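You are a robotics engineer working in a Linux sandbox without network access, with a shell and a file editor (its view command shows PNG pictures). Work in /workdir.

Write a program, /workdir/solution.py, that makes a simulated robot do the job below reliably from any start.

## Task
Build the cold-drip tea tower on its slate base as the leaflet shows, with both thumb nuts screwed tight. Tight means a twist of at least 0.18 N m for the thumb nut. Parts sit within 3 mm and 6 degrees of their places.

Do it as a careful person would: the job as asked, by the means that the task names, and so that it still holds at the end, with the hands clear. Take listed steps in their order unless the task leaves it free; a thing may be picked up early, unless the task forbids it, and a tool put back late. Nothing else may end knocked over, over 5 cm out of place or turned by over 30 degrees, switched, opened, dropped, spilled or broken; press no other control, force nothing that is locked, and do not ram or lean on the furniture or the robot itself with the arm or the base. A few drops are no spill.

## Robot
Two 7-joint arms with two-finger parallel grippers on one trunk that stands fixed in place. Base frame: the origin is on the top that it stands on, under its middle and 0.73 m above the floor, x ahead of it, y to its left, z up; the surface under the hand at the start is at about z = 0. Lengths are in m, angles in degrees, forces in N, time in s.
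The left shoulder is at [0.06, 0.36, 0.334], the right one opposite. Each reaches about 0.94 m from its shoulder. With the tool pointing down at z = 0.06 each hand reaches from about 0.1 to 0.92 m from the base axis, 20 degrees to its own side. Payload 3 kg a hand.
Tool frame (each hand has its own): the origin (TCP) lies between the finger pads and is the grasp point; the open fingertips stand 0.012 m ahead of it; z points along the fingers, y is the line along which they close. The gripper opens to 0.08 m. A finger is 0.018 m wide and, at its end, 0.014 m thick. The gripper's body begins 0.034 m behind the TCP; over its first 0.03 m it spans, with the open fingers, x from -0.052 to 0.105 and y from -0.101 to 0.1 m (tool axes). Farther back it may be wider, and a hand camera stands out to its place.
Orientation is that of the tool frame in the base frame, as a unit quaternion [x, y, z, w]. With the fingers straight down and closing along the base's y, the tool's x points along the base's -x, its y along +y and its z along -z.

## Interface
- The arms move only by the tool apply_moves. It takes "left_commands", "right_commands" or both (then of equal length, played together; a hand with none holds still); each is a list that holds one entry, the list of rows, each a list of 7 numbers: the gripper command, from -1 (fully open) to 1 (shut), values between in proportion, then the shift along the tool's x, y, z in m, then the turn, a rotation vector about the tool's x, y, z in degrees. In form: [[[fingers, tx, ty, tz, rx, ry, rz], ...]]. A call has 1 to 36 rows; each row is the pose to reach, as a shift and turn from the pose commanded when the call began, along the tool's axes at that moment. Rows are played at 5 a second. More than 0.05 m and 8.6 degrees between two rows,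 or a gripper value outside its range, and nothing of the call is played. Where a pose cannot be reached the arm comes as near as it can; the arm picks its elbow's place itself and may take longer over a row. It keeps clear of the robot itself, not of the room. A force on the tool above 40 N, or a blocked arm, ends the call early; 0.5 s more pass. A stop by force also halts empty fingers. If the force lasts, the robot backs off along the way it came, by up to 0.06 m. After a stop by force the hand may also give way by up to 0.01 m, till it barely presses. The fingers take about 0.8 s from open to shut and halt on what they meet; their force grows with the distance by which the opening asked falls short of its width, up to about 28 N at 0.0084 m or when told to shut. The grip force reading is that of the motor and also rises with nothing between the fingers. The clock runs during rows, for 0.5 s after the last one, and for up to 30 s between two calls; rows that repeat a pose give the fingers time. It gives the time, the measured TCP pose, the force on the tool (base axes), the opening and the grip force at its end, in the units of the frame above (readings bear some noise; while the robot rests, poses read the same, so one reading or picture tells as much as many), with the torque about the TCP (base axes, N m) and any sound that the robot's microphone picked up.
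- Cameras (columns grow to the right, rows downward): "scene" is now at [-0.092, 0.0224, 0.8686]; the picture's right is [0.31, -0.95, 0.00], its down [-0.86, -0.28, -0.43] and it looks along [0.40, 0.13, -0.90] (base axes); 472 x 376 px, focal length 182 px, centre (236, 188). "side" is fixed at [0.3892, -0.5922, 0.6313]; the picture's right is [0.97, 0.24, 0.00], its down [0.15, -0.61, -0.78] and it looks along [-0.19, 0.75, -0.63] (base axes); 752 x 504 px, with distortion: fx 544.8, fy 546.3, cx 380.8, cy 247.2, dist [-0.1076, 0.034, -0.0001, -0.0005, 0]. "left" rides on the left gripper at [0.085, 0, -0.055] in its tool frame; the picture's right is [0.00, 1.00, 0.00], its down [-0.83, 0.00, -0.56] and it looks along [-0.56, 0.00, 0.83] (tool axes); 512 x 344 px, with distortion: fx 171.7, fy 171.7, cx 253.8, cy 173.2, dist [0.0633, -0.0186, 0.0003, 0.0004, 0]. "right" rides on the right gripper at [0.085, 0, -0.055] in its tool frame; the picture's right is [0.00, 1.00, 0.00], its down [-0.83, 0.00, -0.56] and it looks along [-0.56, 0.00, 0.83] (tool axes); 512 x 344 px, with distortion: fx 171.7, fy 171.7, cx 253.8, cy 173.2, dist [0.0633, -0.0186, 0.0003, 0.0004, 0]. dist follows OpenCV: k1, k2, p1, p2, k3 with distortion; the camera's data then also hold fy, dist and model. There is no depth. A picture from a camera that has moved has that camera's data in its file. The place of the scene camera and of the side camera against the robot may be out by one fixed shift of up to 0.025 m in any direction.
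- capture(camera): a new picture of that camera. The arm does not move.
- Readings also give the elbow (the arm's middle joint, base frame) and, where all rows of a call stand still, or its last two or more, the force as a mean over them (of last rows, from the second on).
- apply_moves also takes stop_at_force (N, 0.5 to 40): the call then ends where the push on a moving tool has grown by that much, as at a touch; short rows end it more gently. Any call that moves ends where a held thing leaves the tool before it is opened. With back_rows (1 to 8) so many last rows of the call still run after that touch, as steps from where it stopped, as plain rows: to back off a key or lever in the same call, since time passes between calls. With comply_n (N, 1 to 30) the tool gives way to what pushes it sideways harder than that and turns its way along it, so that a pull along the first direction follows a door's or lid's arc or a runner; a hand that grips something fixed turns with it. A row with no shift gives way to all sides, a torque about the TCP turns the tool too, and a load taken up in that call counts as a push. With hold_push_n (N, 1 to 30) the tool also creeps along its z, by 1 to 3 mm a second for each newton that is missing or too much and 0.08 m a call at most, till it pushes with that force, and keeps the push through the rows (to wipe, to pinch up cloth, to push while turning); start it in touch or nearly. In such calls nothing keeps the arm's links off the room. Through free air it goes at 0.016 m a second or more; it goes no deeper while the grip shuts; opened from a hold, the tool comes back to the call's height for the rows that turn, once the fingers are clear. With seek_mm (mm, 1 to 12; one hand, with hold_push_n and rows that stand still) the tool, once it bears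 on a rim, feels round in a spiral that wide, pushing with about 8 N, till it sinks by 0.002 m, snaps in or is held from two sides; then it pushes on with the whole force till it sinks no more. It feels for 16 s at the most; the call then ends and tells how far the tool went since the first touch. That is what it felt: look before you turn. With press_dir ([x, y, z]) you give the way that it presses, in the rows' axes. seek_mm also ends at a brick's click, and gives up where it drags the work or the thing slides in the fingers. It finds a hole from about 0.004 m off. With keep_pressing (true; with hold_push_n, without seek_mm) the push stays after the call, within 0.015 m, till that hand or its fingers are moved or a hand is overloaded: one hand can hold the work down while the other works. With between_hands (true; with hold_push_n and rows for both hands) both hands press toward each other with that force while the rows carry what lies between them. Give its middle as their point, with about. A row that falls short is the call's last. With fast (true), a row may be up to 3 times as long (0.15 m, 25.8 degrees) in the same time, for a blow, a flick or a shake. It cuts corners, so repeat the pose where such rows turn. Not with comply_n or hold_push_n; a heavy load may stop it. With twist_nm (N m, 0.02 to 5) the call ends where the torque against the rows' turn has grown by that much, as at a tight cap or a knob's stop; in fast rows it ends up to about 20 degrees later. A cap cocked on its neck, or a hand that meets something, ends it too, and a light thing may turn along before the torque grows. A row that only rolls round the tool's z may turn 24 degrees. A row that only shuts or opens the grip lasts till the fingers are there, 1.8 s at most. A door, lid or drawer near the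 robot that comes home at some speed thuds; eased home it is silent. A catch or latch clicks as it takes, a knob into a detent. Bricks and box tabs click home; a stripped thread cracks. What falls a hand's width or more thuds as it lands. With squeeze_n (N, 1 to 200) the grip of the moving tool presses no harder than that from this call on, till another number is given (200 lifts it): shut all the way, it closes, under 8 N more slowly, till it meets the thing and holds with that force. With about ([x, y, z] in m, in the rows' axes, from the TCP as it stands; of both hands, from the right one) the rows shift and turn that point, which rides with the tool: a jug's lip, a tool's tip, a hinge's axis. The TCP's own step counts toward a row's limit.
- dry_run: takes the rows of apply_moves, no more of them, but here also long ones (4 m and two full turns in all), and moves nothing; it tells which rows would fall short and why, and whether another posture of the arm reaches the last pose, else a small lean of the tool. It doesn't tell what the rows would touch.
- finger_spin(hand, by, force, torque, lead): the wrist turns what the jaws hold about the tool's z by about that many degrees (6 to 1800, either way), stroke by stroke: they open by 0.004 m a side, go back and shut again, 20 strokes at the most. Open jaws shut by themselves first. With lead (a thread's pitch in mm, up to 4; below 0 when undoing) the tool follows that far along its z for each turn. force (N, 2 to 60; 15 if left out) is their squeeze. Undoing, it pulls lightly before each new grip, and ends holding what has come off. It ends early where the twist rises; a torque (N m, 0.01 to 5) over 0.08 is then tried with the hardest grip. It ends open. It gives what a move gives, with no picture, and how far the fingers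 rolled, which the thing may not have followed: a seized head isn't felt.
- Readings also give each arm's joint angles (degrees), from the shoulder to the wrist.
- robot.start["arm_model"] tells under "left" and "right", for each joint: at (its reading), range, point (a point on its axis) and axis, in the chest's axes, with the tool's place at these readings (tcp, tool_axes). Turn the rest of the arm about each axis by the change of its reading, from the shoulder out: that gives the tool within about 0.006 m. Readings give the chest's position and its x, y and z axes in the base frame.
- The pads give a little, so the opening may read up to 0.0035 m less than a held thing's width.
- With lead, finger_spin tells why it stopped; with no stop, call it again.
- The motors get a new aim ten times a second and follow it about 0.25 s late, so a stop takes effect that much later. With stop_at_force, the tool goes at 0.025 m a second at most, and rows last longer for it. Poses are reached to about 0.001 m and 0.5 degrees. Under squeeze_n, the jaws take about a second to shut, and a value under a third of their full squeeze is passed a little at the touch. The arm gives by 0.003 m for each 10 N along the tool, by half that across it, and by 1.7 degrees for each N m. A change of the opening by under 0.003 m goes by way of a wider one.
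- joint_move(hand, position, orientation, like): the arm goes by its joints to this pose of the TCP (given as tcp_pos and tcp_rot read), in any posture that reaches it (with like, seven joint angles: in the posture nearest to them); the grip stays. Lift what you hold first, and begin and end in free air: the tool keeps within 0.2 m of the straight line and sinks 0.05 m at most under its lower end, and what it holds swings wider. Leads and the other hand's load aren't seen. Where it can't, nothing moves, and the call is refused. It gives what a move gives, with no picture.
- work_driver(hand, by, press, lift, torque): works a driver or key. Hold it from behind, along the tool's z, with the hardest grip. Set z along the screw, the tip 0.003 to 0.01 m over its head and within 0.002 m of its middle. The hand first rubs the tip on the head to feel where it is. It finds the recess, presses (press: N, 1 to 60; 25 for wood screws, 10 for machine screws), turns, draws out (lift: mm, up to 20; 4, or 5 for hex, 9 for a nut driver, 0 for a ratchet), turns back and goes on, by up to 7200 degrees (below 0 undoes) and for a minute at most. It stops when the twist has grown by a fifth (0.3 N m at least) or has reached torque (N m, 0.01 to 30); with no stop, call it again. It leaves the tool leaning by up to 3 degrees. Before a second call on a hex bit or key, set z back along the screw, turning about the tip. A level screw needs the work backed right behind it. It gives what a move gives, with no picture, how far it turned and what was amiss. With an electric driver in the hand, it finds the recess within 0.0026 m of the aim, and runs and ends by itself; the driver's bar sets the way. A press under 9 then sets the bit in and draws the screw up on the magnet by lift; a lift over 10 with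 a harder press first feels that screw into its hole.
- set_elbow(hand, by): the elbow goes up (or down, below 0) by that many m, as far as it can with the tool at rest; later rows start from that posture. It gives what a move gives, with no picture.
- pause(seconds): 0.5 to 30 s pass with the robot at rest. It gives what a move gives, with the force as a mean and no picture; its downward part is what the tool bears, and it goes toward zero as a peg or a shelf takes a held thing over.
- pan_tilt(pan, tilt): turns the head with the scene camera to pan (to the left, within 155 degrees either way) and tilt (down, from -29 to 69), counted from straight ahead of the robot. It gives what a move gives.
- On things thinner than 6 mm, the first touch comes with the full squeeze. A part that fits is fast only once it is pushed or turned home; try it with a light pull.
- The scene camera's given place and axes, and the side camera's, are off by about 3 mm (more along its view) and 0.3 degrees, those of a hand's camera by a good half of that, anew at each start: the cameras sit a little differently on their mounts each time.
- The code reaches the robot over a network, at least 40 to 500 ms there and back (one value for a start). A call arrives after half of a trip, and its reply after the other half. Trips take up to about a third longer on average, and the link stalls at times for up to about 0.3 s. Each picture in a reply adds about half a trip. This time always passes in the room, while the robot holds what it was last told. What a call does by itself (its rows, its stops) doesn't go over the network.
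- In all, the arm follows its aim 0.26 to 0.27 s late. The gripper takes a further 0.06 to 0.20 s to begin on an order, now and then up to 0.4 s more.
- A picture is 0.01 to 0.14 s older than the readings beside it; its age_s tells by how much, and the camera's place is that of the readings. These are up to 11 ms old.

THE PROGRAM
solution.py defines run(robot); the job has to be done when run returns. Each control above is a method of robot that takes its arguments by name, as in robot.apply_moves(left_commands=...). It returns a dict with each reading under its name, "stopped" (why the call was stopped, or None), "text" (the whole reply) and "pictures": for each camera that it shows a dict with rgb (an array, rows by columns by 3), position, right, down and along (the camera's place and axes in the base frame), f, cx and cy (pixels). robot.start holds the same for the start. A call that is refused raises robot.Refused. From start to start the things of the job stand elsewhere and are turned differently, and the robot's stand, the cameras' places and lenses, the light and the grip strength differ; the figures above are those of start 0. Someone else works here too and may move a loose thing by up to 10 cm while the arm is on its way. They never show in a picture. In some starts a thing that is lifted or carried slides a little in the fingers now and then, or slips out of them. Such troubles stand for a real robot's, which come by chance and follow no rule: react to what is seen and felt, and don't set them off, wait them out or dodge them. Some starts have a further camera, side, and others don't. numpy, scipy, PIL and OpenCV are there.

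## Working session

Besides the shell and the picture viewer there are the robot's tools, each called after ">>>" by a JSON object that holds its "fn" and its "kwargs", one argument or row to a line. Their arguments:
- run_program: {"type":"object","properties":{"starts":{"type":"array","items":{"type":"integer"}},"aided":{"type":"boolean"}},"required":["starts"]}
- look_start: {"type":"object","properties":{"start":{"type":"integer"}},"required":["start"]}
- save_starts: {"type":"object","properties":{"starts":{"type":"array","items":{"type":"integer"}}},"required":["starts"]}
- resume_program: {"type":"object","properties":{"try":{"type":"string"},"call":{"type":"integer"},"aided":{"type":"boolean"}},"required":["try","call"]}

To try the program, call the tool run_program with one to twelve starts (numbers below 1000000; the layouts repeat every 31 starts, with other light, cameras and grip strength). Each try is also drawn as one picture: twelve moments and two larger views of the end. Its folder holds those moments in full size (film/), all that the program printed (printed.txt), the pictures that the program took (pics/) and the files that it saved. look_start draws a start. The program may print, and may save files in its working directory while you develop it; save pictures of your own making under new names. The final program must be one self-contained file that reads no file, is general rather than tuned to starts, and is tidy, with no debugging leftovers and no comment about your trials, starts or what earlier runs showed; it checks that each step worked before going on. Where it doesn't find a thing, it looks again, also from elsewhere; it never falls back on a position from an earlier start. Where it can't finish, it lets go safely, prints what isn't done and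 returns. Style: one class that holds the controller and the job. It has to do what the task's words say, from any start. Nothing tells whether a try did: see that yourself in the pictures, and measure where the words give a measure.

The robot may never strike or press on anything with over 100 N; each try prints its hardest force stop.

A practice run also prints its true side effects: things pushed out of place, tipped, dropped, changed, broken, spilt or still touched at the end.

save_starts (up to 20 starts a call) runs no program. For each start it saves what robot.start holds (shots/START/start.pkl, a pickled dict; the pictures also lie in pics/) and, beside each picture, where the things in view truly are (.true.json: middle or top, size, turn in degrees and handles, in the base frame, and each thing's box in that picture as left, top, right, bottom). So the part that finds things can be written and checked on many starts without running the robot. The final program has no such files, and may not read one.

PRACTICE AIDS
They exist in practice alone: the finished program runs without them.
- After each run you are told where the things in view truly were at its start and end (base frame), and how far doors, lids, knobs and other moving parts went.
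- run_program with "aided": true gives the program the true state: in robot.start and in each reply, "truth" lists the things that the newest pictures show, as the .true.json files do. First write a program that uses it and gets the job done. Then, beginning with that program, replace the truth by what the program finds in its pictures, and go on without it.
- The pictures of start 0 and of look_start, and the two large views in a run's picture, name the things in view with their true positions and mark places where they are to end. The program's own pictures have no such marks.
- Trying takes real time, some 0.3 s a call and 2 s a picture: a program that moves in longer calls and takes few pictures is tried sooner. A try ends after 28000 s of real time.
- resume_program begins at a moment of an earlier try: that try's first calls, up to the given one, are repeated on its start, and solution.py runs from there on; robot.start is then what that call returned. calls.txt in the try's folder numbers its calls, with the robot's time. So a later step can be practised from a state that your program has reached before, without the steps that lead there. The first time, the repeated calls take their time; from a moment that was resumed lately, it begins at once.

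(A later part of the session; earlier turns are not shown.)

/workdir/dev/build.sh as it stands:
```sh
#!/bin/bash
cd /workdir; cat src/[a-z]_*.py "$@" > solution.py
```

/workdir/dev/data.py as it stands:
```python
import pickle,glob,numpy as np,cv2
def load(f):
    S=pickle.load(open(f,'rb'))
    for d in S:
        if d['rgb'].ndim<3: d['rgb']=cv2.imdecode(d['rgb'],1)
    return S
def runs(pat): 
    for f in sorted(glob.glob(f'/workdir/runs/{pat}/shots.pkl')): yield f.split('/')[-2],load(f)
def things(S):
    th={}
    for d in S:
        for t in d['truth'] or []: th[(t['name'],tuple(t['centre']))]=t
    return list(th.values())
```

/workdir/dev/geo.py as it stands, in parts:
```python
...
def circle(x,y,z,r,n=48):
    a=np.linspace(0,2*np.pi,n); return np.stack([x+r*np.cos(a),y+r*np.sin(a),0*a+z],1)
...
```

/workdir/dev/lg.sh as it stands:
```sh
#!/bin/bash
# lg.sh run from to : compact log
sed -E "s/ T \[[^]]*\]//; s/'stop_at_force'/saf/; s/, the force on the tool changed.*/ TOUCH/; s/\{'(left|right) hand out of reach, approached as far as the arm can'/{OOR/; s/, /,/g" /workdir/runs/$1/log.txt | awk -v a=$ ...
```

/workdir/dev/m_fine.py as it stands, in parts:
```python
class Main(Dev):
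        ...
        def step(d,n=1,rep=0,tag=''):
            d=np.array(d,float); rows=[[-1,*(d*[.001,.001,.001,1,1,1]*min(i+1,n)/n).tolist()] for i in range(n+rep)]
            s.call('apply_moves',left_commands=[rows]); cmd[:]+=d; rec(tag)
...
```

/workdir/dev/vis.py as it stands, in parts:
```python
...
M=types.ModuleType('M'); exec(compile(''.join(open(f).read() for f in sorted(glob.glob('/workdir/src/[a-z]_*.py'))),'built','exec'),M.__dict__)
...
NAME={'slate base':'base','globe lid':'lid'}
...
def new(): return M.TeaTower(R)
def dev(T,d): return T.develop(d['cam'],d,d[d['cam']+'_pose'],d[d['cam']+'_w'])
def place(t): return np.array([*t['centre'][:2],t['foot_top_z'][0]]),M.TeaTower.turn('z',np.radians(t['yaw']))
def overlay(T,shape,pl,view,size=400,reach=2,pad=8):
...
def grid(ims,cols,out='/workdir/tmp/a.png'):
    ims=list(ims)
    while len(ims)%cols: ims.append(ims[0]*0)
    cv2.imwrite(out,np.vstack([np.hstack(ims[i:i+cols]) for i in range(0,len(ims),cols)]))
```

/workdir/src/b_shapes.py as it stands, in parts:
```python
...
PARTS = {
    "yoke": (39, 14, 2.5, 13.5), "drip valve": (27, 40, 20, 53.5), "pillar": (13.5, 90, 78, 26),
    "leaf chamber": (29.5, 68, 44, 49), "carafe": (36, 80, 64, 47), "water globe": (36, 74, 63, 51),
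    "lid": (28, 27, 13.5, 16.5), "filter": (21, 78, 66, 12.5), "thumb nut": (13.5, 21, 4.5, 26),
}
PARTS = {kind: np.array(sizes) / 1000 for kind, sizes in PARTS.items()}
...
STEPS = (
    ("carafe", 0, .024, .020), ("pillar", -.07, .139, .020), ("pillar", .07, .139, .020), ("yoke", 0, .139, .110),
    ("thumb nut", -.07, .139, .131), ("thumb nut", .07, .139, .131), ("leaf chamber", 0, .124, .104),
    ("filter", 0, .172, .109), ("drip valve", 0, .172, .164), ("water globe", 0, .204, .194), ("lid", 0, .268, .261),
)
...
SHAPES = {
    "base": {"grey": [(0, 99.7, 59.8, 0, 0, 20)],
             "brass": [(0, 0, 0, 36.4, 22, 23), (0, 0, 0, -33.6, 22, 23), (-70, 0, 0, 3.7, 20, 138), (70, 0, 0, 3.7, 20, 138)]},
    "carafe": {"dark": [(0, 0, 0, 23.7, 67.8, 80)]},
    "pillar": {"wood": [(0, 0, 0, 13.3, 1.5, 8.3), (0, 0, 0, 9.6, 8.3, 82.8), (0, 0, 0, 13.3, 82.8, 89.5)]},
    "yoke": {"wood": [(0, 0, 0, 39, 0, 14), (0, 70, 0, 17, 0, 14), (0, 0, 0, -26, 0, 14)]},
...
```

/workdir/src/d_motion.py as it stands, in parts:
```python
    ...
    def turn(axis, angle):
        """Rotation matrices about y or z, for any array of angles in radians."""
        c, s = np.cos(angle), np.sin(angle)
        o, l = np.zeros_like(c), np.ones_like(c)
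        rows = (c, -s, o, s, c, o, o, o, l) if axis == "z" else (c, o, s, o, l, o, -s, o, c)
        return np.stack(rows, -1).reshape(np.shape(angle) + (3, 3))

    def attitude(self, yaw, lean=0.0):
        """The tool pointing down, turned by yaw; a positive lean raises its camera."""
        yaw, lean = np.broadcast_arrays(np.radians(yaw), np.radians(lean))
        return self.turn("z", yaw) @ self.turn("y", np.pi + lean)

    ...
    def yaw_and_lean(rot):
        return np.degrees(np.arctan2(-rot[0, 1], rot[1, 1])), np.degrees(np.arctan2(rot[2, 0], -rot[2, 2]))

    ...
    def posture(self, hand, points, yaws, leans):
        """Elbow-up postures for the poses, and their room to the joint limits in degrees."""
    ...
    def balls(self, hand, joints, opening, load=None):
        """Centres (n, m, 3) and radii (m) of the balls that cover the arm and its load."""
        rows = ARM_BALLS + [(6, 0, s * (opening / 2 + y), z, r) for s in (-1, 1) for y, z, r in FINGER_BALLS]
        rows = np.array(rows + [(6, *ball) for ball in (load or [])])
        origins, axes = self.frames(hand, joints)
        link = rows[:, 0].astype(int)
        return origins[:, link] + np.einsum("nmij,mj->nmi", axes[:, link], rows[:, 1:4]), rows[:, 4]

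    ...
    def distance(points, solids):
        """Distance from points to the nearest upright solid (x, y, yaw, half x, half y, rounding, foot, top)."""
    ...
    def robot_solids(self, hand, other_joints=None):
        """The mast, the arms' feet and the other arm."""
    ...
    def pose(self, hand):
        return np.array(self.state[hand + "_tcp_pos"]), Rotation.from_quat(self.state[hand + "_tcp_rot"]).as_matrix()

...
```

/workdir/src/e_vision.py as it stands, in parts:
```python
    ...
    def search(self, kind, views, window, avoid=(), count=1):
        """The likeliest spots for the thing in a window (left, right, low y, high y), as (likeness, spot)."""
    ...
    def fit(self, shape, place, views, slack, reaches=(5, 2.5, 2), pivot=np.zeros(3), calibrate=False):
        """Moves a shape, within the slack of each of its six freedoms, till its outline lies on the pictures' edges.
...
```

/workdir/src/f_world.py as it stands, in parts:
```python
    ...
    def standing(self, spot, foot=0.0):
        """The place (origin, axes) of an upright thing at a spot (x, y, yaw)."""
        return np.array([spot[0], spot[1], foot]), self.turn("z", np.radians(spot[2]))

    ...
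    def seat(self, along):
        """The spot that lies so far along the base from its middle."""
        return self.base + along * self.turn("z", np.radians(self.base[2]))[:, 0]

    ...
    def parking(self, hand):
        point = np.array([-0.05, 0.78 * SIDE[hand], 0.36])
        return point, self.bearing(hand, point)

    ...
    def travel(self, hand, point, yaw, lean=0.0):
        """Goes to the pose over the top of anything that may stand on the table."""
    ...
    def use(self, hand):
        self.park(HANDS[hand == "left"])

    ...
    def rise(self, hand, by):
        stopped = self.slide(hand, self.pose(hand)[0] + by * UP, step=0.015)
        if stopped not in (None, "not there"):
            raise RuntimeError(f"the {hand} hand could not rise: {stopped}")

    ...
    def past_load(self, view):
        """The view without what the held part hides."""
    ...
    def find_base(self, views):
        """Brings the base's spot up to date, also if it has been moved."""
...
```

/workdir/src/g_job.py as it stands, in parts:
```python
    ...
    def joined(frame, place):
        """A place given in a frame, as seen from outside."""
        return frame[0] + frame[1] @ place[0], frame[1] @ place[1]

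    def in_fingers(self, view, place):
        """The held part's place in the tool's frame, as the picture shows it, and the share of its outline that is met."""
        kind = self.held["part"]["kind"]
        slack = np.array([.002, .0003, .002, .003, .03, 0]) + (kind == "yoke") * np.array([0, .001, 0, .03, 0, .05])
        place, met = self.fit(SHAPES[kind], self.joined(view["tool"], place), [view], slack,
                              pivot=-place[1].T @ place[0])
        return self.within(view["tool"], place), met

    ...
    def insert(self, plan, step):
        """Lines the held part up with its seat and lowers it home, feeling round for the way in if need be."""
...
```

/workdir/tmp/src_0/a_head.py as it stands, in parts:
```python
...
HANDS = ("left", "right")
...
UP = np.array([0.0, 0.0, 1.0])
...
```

```bash
cd /workdir && cat > tmp/rel.py <<'P'
import sys,re,glob; sys.path.insert(0,'dev')
from vis import *
from collections import defaultdict
out=defaultdict(list)
for name,S in runs(sys.argv[1]):
    seen=defaultdict(int); prev=None; hops=0
    for i,d in enumerate(S):
        if d['tag']!='insert': hops=0; continue
        hops+=1
        if hops!=2: continue
        nh=0
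        while i+nh<len(S) and S[i+nh]['tag']=='insert': nh+=1
        T=new(); T.__dict__.update(d['belief']); v=dev(T,d); step=M.STEPS[d['step']]; k=step[0]
        tr=lambda kind,near:min([t for t in d['truth'] if NAME.get(t['name'],t['name'])==kind],key=lambda t:np.linalg.norm(np.array(t['centre'])-near),default=None)
        T.find_base([v]); seat=T.seat(step[1])
        b=tr('base',np.r_[T.base[:2],0]); pl=T.joined(v['tool'],T.held['place']); t=tr(k,pl[0]+pl[1][:,2]*M.PARTS[k][1]/2)
        if not b or not t or t['tilt']>3: continue
        u=np.array([np.cos(np.radians(b['yaw'])),np.sin(np.radians(b['yaw']))]); u*=np.sign(u@T.turn('z',np.radians(T.base[2]))[:2,0])
        true=np.array(t['centre'][:2])-b['centre'][:2]-step[1]*u
        Rz=T.turn('z',np.radians(T.yaw_and_lean(v['tool'][1])[0]))[:2,:2]
        mid=lambda pl:(pl[0]+pl[1][:,2]*M.PARTS[k][1]/2)[:2]
        sn,met=T.in_fingers(v,T.held['seen']); sn=T.joined(v['tool'],sn)
        res=[mid(pl)-seat[:2]-true, mid(sn)-seat[:2]-true]
        if k in('pillar','thumb nut'):
            shape={'brass':[(0,0,0,3.7,126 if k!='pillar' else 100,138)]}
            p,m=T.fit(shape,T.standing(seat),[T.past_load(v)],M.FLAT*[1,1,1,1,1,0])
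            res+=[mid(pl)-p[0][:2]-true,mid(sn)-p[0][:2]-true]
        else: res+=[res[0]*0]*2; m=0
        r=np.concatenate([Rz.T@x*1000 for x in res]); out[k].append(np.r_[r,nh])
        if k in('thumb nut',): print(name,k,d['cam'],r.round(1),'met %.2f %.2f'%(met,m),'hops',nh)
for k,v in out.items():
    v=np.array(v); print(k,len(v),'mean',v.mean(0),'sd',v.std(0)[:8])
P
OMP_NUM_THREADS=1 python3 tmp/rel.py '021*'
```

```text
021_start0 thumb nut right [0.  1.4 1.9 0.9 2.  1.4 3.9 0.9] met 0.89 0.88 hops 1
021_start0 thumb nut left [-1.9 -1.3 -0.1 -0.9  0.2 -0.5  1.9 -0.2] met 0.35 0.70 hops 12
021_start1 thumb nut right [-0.8 -0.4 -1.9 -0.2  2.5 -1.6  1.3 -1.4] met 0.77 0.67 hops 1
021_start1 thumb nut left [-0.2 -0.2  1.  -0.4  0.7  0.1  1.9 -0.1] met 0.62 0.27 hops 1
021_start10 thumb nut right [-1.3 -1.2  0.3 -0.7  1.3 -1.7  2.9 -1.1] met 0.93 0.73 hops 14
021_start10 thumb nut right [-0.4 -0.8  0.8 -0.1  1.7 -1.8  2.9 -1.1] met 0.86 0.88 hops 2
021_start11 thumb nut left [-0.7  1.1  0.   0.5  1.6  1.4  2.3  0.7] met 0.89 0.66 hops 3
021_start11 thumb nut left [0.3 0.7 1.1 0.3 2.1 1.1 2.9 0.7] met 0.52 0.77 hops 2
021_start3 thumb nut right [-0.3  1.1  0.2  0.7  0.7  1.4  1.3  1. ] met 0.82 0.84 hops 1
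021_start3 thumb nut right [-0.8  1.3 -0.1  1.  -0.8  1.3 -0.1  1. ] met 0.76 0.00 hops 2
021_start4 thumb nut left [-2.8 -0.5 -0.4 -0.5 -0.3 -0.6  2.1 -0.6] met 0.92 0.90 hops 5
021_start4 thumb nut right [-1.   1.3  1.   0.7  0.9  1.1  2.9  0.4] met 0.91 0.92 hops 1
021_start5 thumb nut right [-1.2  0.4  0.3  0.3  0.2  0.4  1.8  0.3] met 0.82 0.86 hops 5
021_start5 thumb nut left [-1.5  0.7 -1.5  0.6 -1.5  0.7 -1.5  0.6] met 0.76 0.00 hops 5
021_start6 thumb nut left [ 0.2  0.4  1.5 -0.   0.9  0.2  2.2 -0.3] met 0.77 0.63 hops 1
021_start6 thumb nut left [ 1.2 -0.4  3.5 -0.4  2.8  0.   5.2  0. ] met 0.61 0.55 hops 2
021_start8 thumb nut left [-1.5 -1.   0.8 -1.   0.1 -0.6  2.4 -0.6] met 0.90 0.80 hops 5
021_start8 thumb nut right [-0.1  0.7  1.2  0.7  3.   0.2  4.3  0.2] met 0.86 0.80 hops 1
021_start9 thumb nut left [-3.1  0.3  0.   0.4 -0.4 -0.   2.7  0.1] met 0.86 0.93 hops 10
021_start9 thumb nut right [ 0.  -0.6 -0.2 -0.2  0.  -0.6 -0.2 -0.2] met 0.82 0.00 hops 1
carafe 11 mean [-0.11  0.32 -0.11  0.27  0.    0.    0.    0.    1.  ] sd [0.72 1.08 1.09 0.78 0.   0.   0.   0.  ]
pillar 22 mean [-0.45  0.22 -0.32  0.1   1.05  0.26  1.18  0.14  2.05] sd [1.2  0.33 1.35 0.29 1.76 0.34 1.88 0.27]
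yoke 13 mean [-0.31 -0.02 -0.35  0.02  0.    0.    0.    0.    3.92] sd [0.52 0.68 0.41 0.7  0.   0.   0.   0.  ]
thumb nut 20 mean [-0.79  0.15  0.48  0.08  0.88  0.09  2.15  0.01  3.75] sd [1.01 0.86 1.14 0.6  1.21 1.01 1.51 0.71]
leaf chamber 7 mean [-0.28 -0.07 -1.1  -0.02  0.    0.    0.    0.    1.14] sd [0.48 0.96 0.68 0.62 0.   0.   0.   0.  ]
filter 7 mean [ 0.36 -0.01  0.38  0.02  0.    0.    0.    0.    1.  ] sd [0.57 0.66 0.67 0.37 0.   0.   0.   0.  ]
drip valve 6 mean [-0.75 -0.13  0.18  0.    0.    0.    0.    0.    1.  ] sd [1.2  0.33 0.61 0.35 0.   0.   0.   0.  ]
water globe 6 mean [0.72 0.15 0.17 0.08 0.   0.   0.   0.   1.  ] sd [0.66 0.34 0.65 0.27 0.   0.   0.   0.  ]
lid 5 mean [-0.99  0.01  0.26  0.15  0.    0.    0.    0.    1.  ] sd [1.04 0.5  0.82 0.46 0.   0.   0.   0.  ]
```

```bash
cd /workdir && cat > tmp/slides.py <<'P'
import re,glob,sys,numpy as np
for f in sorted(glob.glob(f'runs/{sys.argv[1]}/log.txt')):
    first=True
    for l in open(f):
        if ' PLAN ' in l: first=True
        m=re.match(r'\s*(\d+).*HOLD (.*) met (\S+) change (\[.*?\]) (\[.*?\]) err (\[.*?\]) tilt (\d+)',l)
        if m and first:
            first=False; c,r,e=map(lambda s:np.array(eval(s)),(m[4],m[5],m[6]))
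            if np.abs(e).max()>2.4 or np.abs(c).max()>2 or int(m[7])>2: print(f[5:16],m[1],m[2],m[3],c,r,'err',e,'tilt',m[7])
P
python3 tmp/slides.py '021*'; python3 tmp/slides.py '014*'
```

```text
021_start1/ 122 pillar 0.50 [ 2.3 -0.1 -2.4] [-0.  -1.5 -0. ] err [-0.5  0.7 -0.5] tilt 1
021_start1/ 230 yoke 0.87 [-0.5 -0.2 -5.3] [-0.3  0.1 -1.8] err [-0.6  1.5  5.6] tilt 0
021_start1/ 257 thumb nut 0.62 [ 1.3  0.  -2.3] [ 0.   0.8 -0. ] err [0.  0.8 0.2] tilt 0
021_start2/ 234 thumb nut 0.52 [-0.4  0.1  0.4] [ 0.  -0.4 -0. ] err [ 1.5  1.3 -2.5] tilt 90
021_start2/ 389 thumb nut 0.53 [ 0.1 -0.   0.7] [ 0.  -0.4 -0. ] err [ 1.5  0.5 -2.8] tilt 90
021_start2/ 537 thumb nut 0.51 [-0.2  0.2  0.7] [ 0.  -0.5 -0. ] err [ 1.6  1.3 -2.6] tilt 90
021_start2/ 728 thumb nut 0.52 [ 2.5  0.  -1.2] [0.  0.6 0. ] err [-4.1 -3.1  0.6] tilt 90
021_start3/ 60 carafe 0.84 [-2.3 -0.5  0.3] [-0.  0. -0.] err [-1.1 -0.2  0.3] tilt 0
021_start5/ 58 carafe 0.48 [ 2.3 -0.   1.2] [-0.  -1.9  0. ] err [ 0.3  0.4 -0.4] tilt 0
021_start9/ 88 pillar 0.87 [ 0.8  0.1 -3.4] [-0. -1.  0.] err [0.7 1.2 3.3] tilt 1
```

```bash
cd /workdir && cat > dev/m_guard.py <<'P'
class Main(Dev):
    def main(s):
        for hand in HANDS: s.rise(hand, max(0.36 - s.pose(hand)[0][2], 0))
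        s.base=np.array([.3,0,0]); s.leaflet=np.array([.9,0,0]); out=[]
        def probe(h,tag,centre,ang,z,yaw,lean=0,r0=.26,st=.005):
            u=np.array([np.cos(np.radians(ang)),np.sin(np.radians(ang)),0]); c=np.array([*centre,z])
            R=s.attitude(yaw,lean); p,Q=s.pose(h); poses=[(c+u*r0+(.3-z)*UP,R)]+[(c+u*(r0-st*i),R) for i in range(35)]
            rows=[[0,*(Q.T@(a-p)).tolist(),*Rotation.from_matrix(Q.T@b).as_rotvec(degrees=True).tolist()] for a,b in poses]
            t=s.robot.dry_run(**{h+'_commands':[rows]})['text']
            out.append((h,tag,centre,ang,z,yaw,lean,r0,st,t))
        h='left'; s.use(h); s.travel(h,np.array([.3,-.15,.35]),-60)
        for ang in (20,55,90):
            for z in (.02,.06,.1,.14,.2,.26):
                for dy in (0,45,90,135,180): probe(h,'foot',(.06,-.36),ang,z,ang+dy-180)
        s.travel(h,np.array([.3,0,.35]),-60)
        for ang in (0,45,-45):
            for z in (.02,.06,.1,.14,.2,.26):
                for dy in (0,90,180): probe(h,'mast',(0,0),ang,z,ang+dy-180,r0=.22)
        pickle.dump(out,open('probe.pkl','wb'))
P
dev/build.sh dev/harness.py dev/m_guard.py
```

```text
(no output)
```

>>> {"fn": "run_program", "kwargs": {
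  "starts": [0],
  "aided": true
}}

```text
start 0: the program ran to its end; ended at 60 s after 152 calls; force stops 0; side effects: none; picture: runs/022_start0/film.png
truly, at the start (base frame, m): slate base middle [0.312, 0.151, 0.07], turned 3.0 degrees; carafe middle [0.395, 0.427, 0.04], turned 48.0 degrees; pillar middle [0.485, 0.234, 0.045], turned -172.0 degrees; pillar middle [0.32, -0.097, 0.045], turned 85.0 degrees; yoke middle [0.407, 0.312, 0.007], turned -3.0 degrees; leaf chamber middle [0.209, 0.353, 0.034], turned 102.0 degrees; filter middle [0.097, 0.07, 0.039], turned 20.0 degrees; drip valve middle [0.319, -0.002, 0.02], turned 145.0 degrees; water globe middle [0.475, 0.122, 0.037], turned -102.0 degrees; globe lid middle [0.432, -0.155, 0.014], turned 94.0 degrees; thumb nut middle [0.155, 0.198, 0.011], turned 64.0 degrees; thumb nut middle [0.18, -0.154, 0.011], turned -154.0 degrees; leaflet middle [0.645, 0.164, 0.133], turned -92.0 degrees
truly, at the end (base frame, m): slate base middle [0.312, 0.151, 0.07], turned 3.0 degrees; carafe middle [0.395, 0.427, 0.04], turned 48.0 degrees; pillar middle [0.485, 0.234, 0.045], turned -172.0 degrees; pillar middle [0.32, -0.097, 0.045], turned 85.0 degrees; yoke middle [0.407, 0.312, 0.007], turned -3.0 degrees; leaf chamber middle [0.209, 0.353, 0.034], turned 102.0 degrees; filter middle [0.097, 0.07, 0.039], turned 20.0 degrees; drip valve middle [0.319, -0.002, 0.02], turned 145.0 degrees; water globe middle [0.475, 0.122, 0.037], turned -102.0 degrees; globe lid middle [0.432, -0.155, 0.014], turned 94.0 degrees; thumb nut middle [0.155, 0.198, 0.011], turned 64.0 degrees; thumb nut middle [0.18, -0.154, 0.011], turned -154.0 degrees
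built 0 cpu 1
```

```bash
cd /workdir && python3 - <<'P'
import pickle
o=pickle.load(open('runs/022_start0/probe.pkl','rb'))
for i in (0,7,33,95,100): print(o[i][:7],o[i][-1][:500],'\n')
P
```

```text
('left', 'foot', (0.06, -0.36), 20, 0.02, -160, 0) left hand would fall short: row 24, 25, 26, 27, 28, 29, 30, 31, 32, 33, 34, 35, 36 (row 24: the arm would meet the robot's body; short by 0.006 m and 0.0 degrees; no clear posture reaches the last pose from here) 

('left', 'foot', (0.06, -0.36), 20, 0.06, -70, 0) left hand would fall short: row 13, 14, 15, 16, 17, 18, 19, 20, 21, 22, 23, 24, 25, 26, 27, 28, 29, 30, 31, 32, 33, 34, 35, 36 (row 13: the arm would meet the robot's body; short by 0.003 m and 0.0 degrees; no clear posture reaches the last pose from here) 

('left', 'foot', (0.06, -0.36), 55, 0.02, 10, 0) left hand would fall short: row 21, 22, 23, 24, 25, 26, 27, 28, 29, 30, 31, 32, 33, 34, 35, 36 (row 21: the arm would meet the robot's body; short by 0.004 m and 0.0 degrees; no clear posture reaches the last pose from here) 

('left', 'mast', (0, 0), 0, 0.06, 0, 0) left hand would fall short: row 22, 23, 24, 25, 26, 27, 28, 29, 30, 31, 32, 33, 34, 35, 36 (row 22: the arm would meet the robot's body; short by 0.004 m and 0.0 degrees; no clear posture reaches the last pose from here) 

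('left', 'mast', (0, 0), 0, 0.14, -90, 0) left hand would fall short: row 27, 28, 29, 30, 31, 32, 33, 34, 35, 36 (row 27: the arm would meet the robot's body; short by 0.007 m and 0.0 degrees; no clear posture reaches the last pose from here) 
```

```bash
cd /workdir && cat > tmp/guard2.py <<'P'
import sys,re; sys.path.insert(0,'dev')
from vis import *
o=pickle.load(open('runs/022_start0/probe.pkl','rb')); T=new()
pt,yw=T.parking('right'); parked=T.posture('right',pt[None],np.array([yw]),np.zeros(1))[0]
line=''; prev=None
for h,tag,c,ang,z,yaw,lean,r0,st,t in o:
    m=re.search(r'\(row (\d+): ([^;]*); short by (\S+) m',t)
    if (tag,ang,z)!=prev: print(line); line=f'{tag} {ang} z{z}: '; prev=(tag,ang,z)
    if not m: line+='free | '; continue
    row=int(m[1])
    if 'meet' not in m[2] or row<3: line+=f'x{row} {m[2][:12]} | '; continue
    r=r0-st*(row-2)+float(m[3]); u=np.array([np.cos(np.radians(ang)),np.sin(np.radians(ang)),0]); p=np.array([*c,z])+u*r
    q,room=T.posture(h,p[None],np.array([float(yaw)]),np.zeros(1)); S=T.robot_solids(h,parked); cs,rs=T.balls(h,q,.04); cs=cs[0]
    G=np.array([T.distance(cs[4:],[s])-rs[4:] for s in S]); i,j=np.unravel_index(G.argmin(),G.shape)
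    line+=f'r{r*1000:.0f} g{G.min()*1000:.0f} s{i}b{j+4} | '
print(line)
P
python3 tmp/guard2.py
```

```text
foot 20 z0.02: r156 g-5 s19b12 | r170 g6 s19b12 | r207 g34 s14b31 | r165 g2 s19b12 | r213 g30 s14b63 | 
foot 20 z0.06: r173 g1 s19b12 | r173 g1 s19b12 | r208 g35 s19b12 | r174 g2 s19b12 | r213 g30 s15b63 | 
foot 20 z0.1: r181 g9 s19b12 | r182 g10 s19b12 | r205 g4 s19b16 | r181 g-1 s19b16 | r200 g17 s15b63 | 
foot 20 z0.14: r184 g12 s19b13 | r185 g13 s19b12 | r185 g-28 s19b16 | r184 g-18 s19b16 | r184 g1 s15b63 | 
foot 20 z0.2: r185 g12 s19b61 | r185 g12 s19b59 | r226 g6 s19b17 | r200 g-3 s19b17 | r185 g-25 s19b63 | 
foot 20 z0.26: r200 g27 s19b61 | r193 g19 s19b59 | r242 g21 s19b17 | r221 g18 s19b17 | r247 g15 s19b63 | 
foot 55 z0.02: r157 g29 s19b12 | r168 g27 s17b17 | r209 g36 s14b31 | r169 g27 s17b63 | r214 g31 s14b63 | 
foot 55 z0.06: r157 g24 s19b12 | r168 g30 s15b16 | r209 g38 s15b17 | r169 g27 s17b63 | r215 g32 s15b63 | 
foot 55 z0.1: r157 g22 s20b12 | r168 g29 s20b12 | r205 g34 s15b17 | r168 g9 s19b16 | r204 g21 s15b63 | 
foot 55 z0.14: r143 g-14 s20b12 | r146 g-12 s20b12 | r170 g-1 s19b16 | r147 g-24 s19b16 | r176 g-7 s15b63 | 
foot 55 z0.2: r158 g-4 s20b12 | r158 g-4 s20b12 | r183 g6 s20b16 | r176 g3 s19b17 | r157 g-26 s15b63 | 
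foot 55 z0.26: r170 g-23 s21b12 | r169 g-24 s21b12 | r193 g-15 s20b16 | r190 g-3 s21b12 | r201 g7 s21b12 | 
foot 90 z0.02: r155 g18 s4b7 | x2 the arm woul | x2 the arm woul | x1 the arm woul | x1 the arm woul | 
foot 90 z0.06: r156 g25 s5b7 | x2 the arm woul | x2 the arm woul | x1 the arm woul | x1 the arm woul | 
foot 90 z0.1: r156 g20 s20b12 | x2 the arm woul | r204 g24 s3b11 | x1 the arm woul | x1 the arm woul | 
foot 90 z0.14: r134 g-24 s20b12 | r153 g-12 s18b16 | r182 g11 s15b17 | x1 the arm woul | x1 the arm woul | 
foot 90 z0.2: r159 g-5 s20b12 | r167 g-0 s18b17 | r178 g4 s20b16 | x1 the arm woul | x1 the arm woul | 
foot 90 z0.26: r177 g-20 s21b12 | r177 g-20 s21b12 | r180 g-29 s20b16 | x1 the arm woul | x1 the arm woul | 
mast 0 z0.02: r88 g-30 s1b59 | r138 g-35 s1b24 | r145 g-33 s1b63 | 
mast 0 z0.06: r71 g-16 s1b36 | r124 g-16 s1b31 | r124 g-7 s1b63 | 
mast 0 z0.1: r63 g-11 s1b66 | r112 g-5 s2b17 | r115 g-15 s2b63 | 
mast 0 z0.14: r54 g-2 s2b61 | r102 g-10 s2b24 | r105 g-17 s2b63 | 
mast 0 z0.2: free | r89 g-14 s3b17 | r92 g-23 s3b63 | 
mast 0 z0.26: free | r75 g-12 s4b17 | r78 g-21 s4b63 | 
mast 45 z0.02: x2 joint 2, 4 a | x2 joint 2, 4 a | x2 joint 2, 4 a | 
mast 45 z0.06: x2 joint 2, 4 a | x2 joint 2, 4 a | x2 joint 2, 4 a | 
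mast 45 z0.1: x2 joint 2, 4 a | x2 joint 2, 4 a | x2 joint 2, 4 a | 
mast 45 z0.14: x2 joint 2, 4 a | x2 joint 2, 4 a | x2 joint 2, 4 a | 
mast 45 z0.2: x2 joint 2, 4 a | x2 joint 2, 4 a | x2 joint 2, 4 a | 
mast 45 z0.26: free | r79 g-10 s4b17 | r94 g-6 s4b63 | 
mast -45 z0.02: r89 g-24 s1b59 | r139 g-21 s0b24 | r146 g-27 s0b63 | 
mast -45 z0.06: r73 g-11 s1b36 | r133 g-16 s1b45 | r130 g-7 s1b63 | 
mast -45 z0.1: r68 g-10 s1b67 | r119 g-3 s2b17 | r124 g-9 s2b63 | 
mast -45 z0.14: r61 g-4 s2b61 | r110 g-9 s2b31 | r120 g-11 s2b63 | 
mast -45 z0.2: free | r98 g-9 s3b17 | r98 g-18 s3b63 | 
mast -45 z0.26: free | r77 g-11 s4b17 | free | 
```

```bash
cd /workdir && python3 - <<'P'
import sys; sys.path.insert(0,'dev')
from vis import *
ims=[]
for n in range(31):
    st=pickle.load(open(f'shots/{n}/start.pkl','rb'))
    if 'side' not in st['pictures']: continue
    v=st['pictures']['side']; im=v['rgb'][:,:,::-1].copy(); im=(255*(im/255)**.6).astype(np.uint8)
    A=np.array([v['right'],v['down'],v['along']])
    def pr(p):
        l=(np.array(p)-v['position'])@A.T; return tuple(cv2.projectPoints(l[None],np.zeros(3),np.zeros(3),np.array([[v['f'],0,v['cx']],[0,v['fy'],v['cy']],[0,0,1]]),np.array(v['dist'],float))[0][0,0].astype(int).tolist())
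    if not 20<pr([0,0,.3])[0]<730: continue
    for z in np.arange(.1,.62,.05):
        cv2.circle(im,pr([-.15*(z+.05),0,z]),3,(0,0,255),-1); cv2.circle(im,pr([-.23*z+.005,0,z]),3,(0,255,0),-1)
    ims.append(cv2.resize(im,(564,378))); print(n,np.round(v['position'],2))
    if len(ims)==4: break
grid(ims,2)
P
```

```text
0 [ 0.39 -0.59  0.63]
1 [ 0.44 -0.67  0.78]
2 [ 0.09 -0.69  0.63]
3 [0.2  0.73 0.86]
```

View /workdir/tmp/a.png

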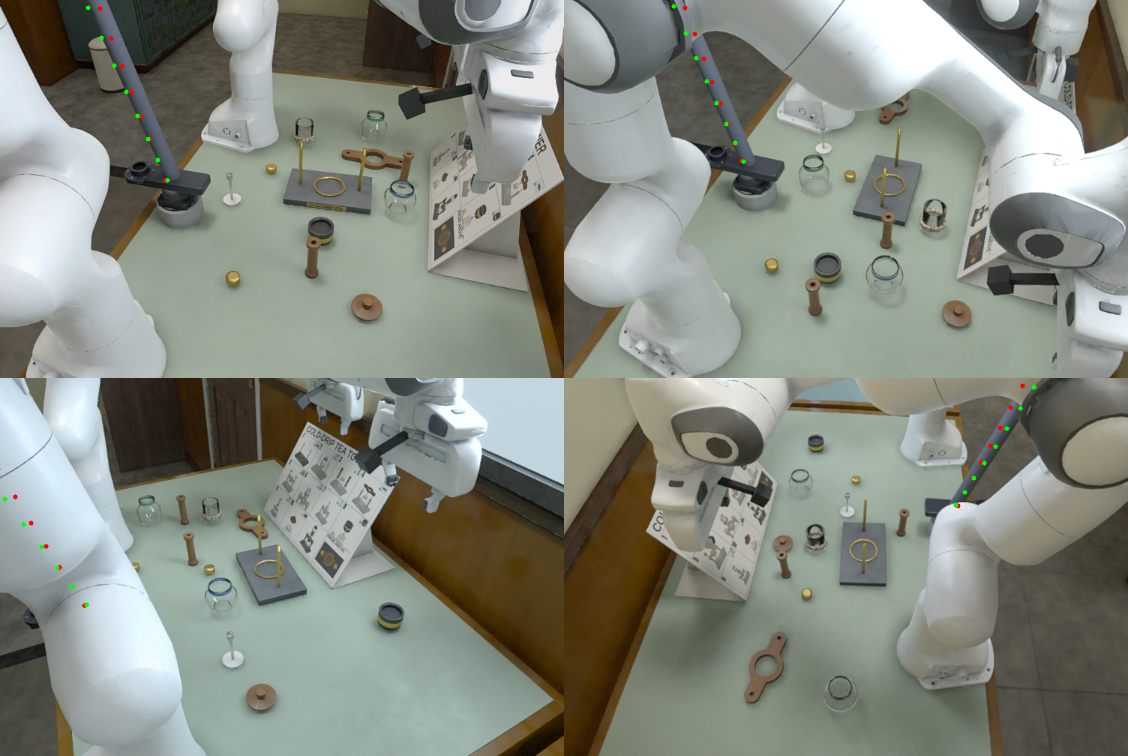

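```bash
cd /workdir && dev/lg.sh 021_start0 467 470 | cut -c1-150; dev/lg.sh 021_start10 530 538 | cut -c1-150; python3 - <<'P'
import sys; sys.path.insert(0,'dev')
from vis import *
ims=[]
for r,n in (('021_start0',469),('021_start10',538),('021_start10',536)):
    S=load(f'runs/{r}/shots.pkl'); d=min(S,key=lambda d:abs(d['n']-n)); T=new(); T.__dict__.update(d['belief']); v=dev(T,d)
    ts=[t for t in d['truth'] if t['name']=='leaf chamber']; print(d['n'],[(t['centre'],t['tilt']) for t in ts])
    a=cv2.resize(d['rgb'][::-1,::-1,::-1],(596,400))
    ims.append(np.hstack([a,overlay(T,M.SHAPES['leaf chamber'],place(ts[0]),v) if ts else a[:,:400]*0]))
grid(ims[:2],1)
P
```

```text
 467 1150.1 PLACED thumb nut [0.1,-0.7] [0.124,0.145] tilt 0 yaw -133.0 3.0
 467 1150.1 MARK ===== ('leaf chamber',0,0.124,0.104)
 467 1150.1 PLAN left lean 55 yaws 0.0 220.0 relay [ 0.58 -0.16  0.  ] at [210.5,354.9]
 468 1155.7     l 16r  p [210.1,355.9,159.7] [0.2,54.8] F [0.2,0.9,-0.4] w 0.0693 0.0 q [9,-10,-9,164,0,81,1]  
 469 1155.7 SEEN leaf chamber 0.012 0.4578 0.1463
 469 1155.7 SEEN leaf chamber 0.13 0.4578 0.1467
 469 1155.7 FIND leaf chamber False moved [0.0,0.0] err [1.5,1.9] z [0.0,0.068] tilt 0
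 469 1155.7 SETBACK the leaf chamber is not where it was
 469 1155.7 MARK recover
 470 1157.9     l 5r  p [209.9,355.2,217.8] [0.1,55.1] F [-0.2,0.6,0.9] w 0.0693 0.0 q [8,-21,-8,162,-1,93,3]  
 530 1239.4 STOCK missing [] leaflet [ 0.5907 -0.04    2.1243] base [  0.214    0.0735 106.6768] [('drip valve',[415.3,45.7]),('leaf chamber',[-10.0,1
 530 1239.4 TRUTH [('yoke',[0.215,0.076,0.154],5)]
 530 1239.4 MARK ===== ('leaf chamber',0,0.124,0.104)
 530 1239.4 PLAN left lean 55 yaws 310.0 310.0 relay [0.34 0.24 0.  ] at [-10.0,194.2]
 531 1253.1     r 36r  p [3.6,-783.4,358.2] [-98.2,1.1] F [0.5,-0.2,-0.2] w 0.0797 0.1 q [-44,-33,-47,136,-25,71,21]  
 532 1254.6     r 4r  p [-51.4,-780.3,362.1] [-104.3,0.1] F [0.1,0.1,-0.2] w 0.0797 0.0 q [-48,-34,-50,135,-26,71,21]  
 533 1257.0     r joint_move  p [-51.6,-780.1,361.9] [-104.4,0.1] F [-0.3,0.0,0.4] w 0.0797 0.2 q [-102,-21,-3,136,-1,65,0]  
 534 1265.0     l 36r  p [213.3,163.0,213.3] [-7.0,39.6] F [-0.2,0.8,-0.3] w 0.069 0.2 q [-18,-35,57,156,38,91,0]  
 535 1269.3     l 18r  p [-9.8,192.1,160.2] [-49.7,55.1] F [0.6,0.0,0.7] w 0.069 0.1 q [18,-35,73,165,48,96,-7]  
 536 1271.2     l joint_move  p [-10.0,192.3,159.9] [-49.7,55.1] F [-0.3,0.1,0.6] w 0.069 0.1 q [47,-16,39,167,36,82,7]  
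 537 1273.5     l joint_move  p [-10.1,191.9,160.4] [-49.5,55.1] F [0.3,-0.6,0.5] w 0.069 0.1 q [93,-14,-10,168,27,76,15]  
 538 1273.5 SEEN leaf chamber 0.012 0.4726 0.2906
 538 1273.5 SEEN leaf chamber 0.13 0.4723 0.2949
 538 1273.5 FIND leaf chamber False moved [0.0,0.0] err [2.0,-2.8] z [0.0,0.068] tilt 0
 538 1273.5 SETBACK the leaf chamber is not where it was
 538 1273.5 MARK recover
469 [([0.209, 0.353, 0.034], 0)]
538 [([-0.012, 0.197, 0.034], 0)]
538 [([-0.012, 0.197, 0.034], 0)]
```

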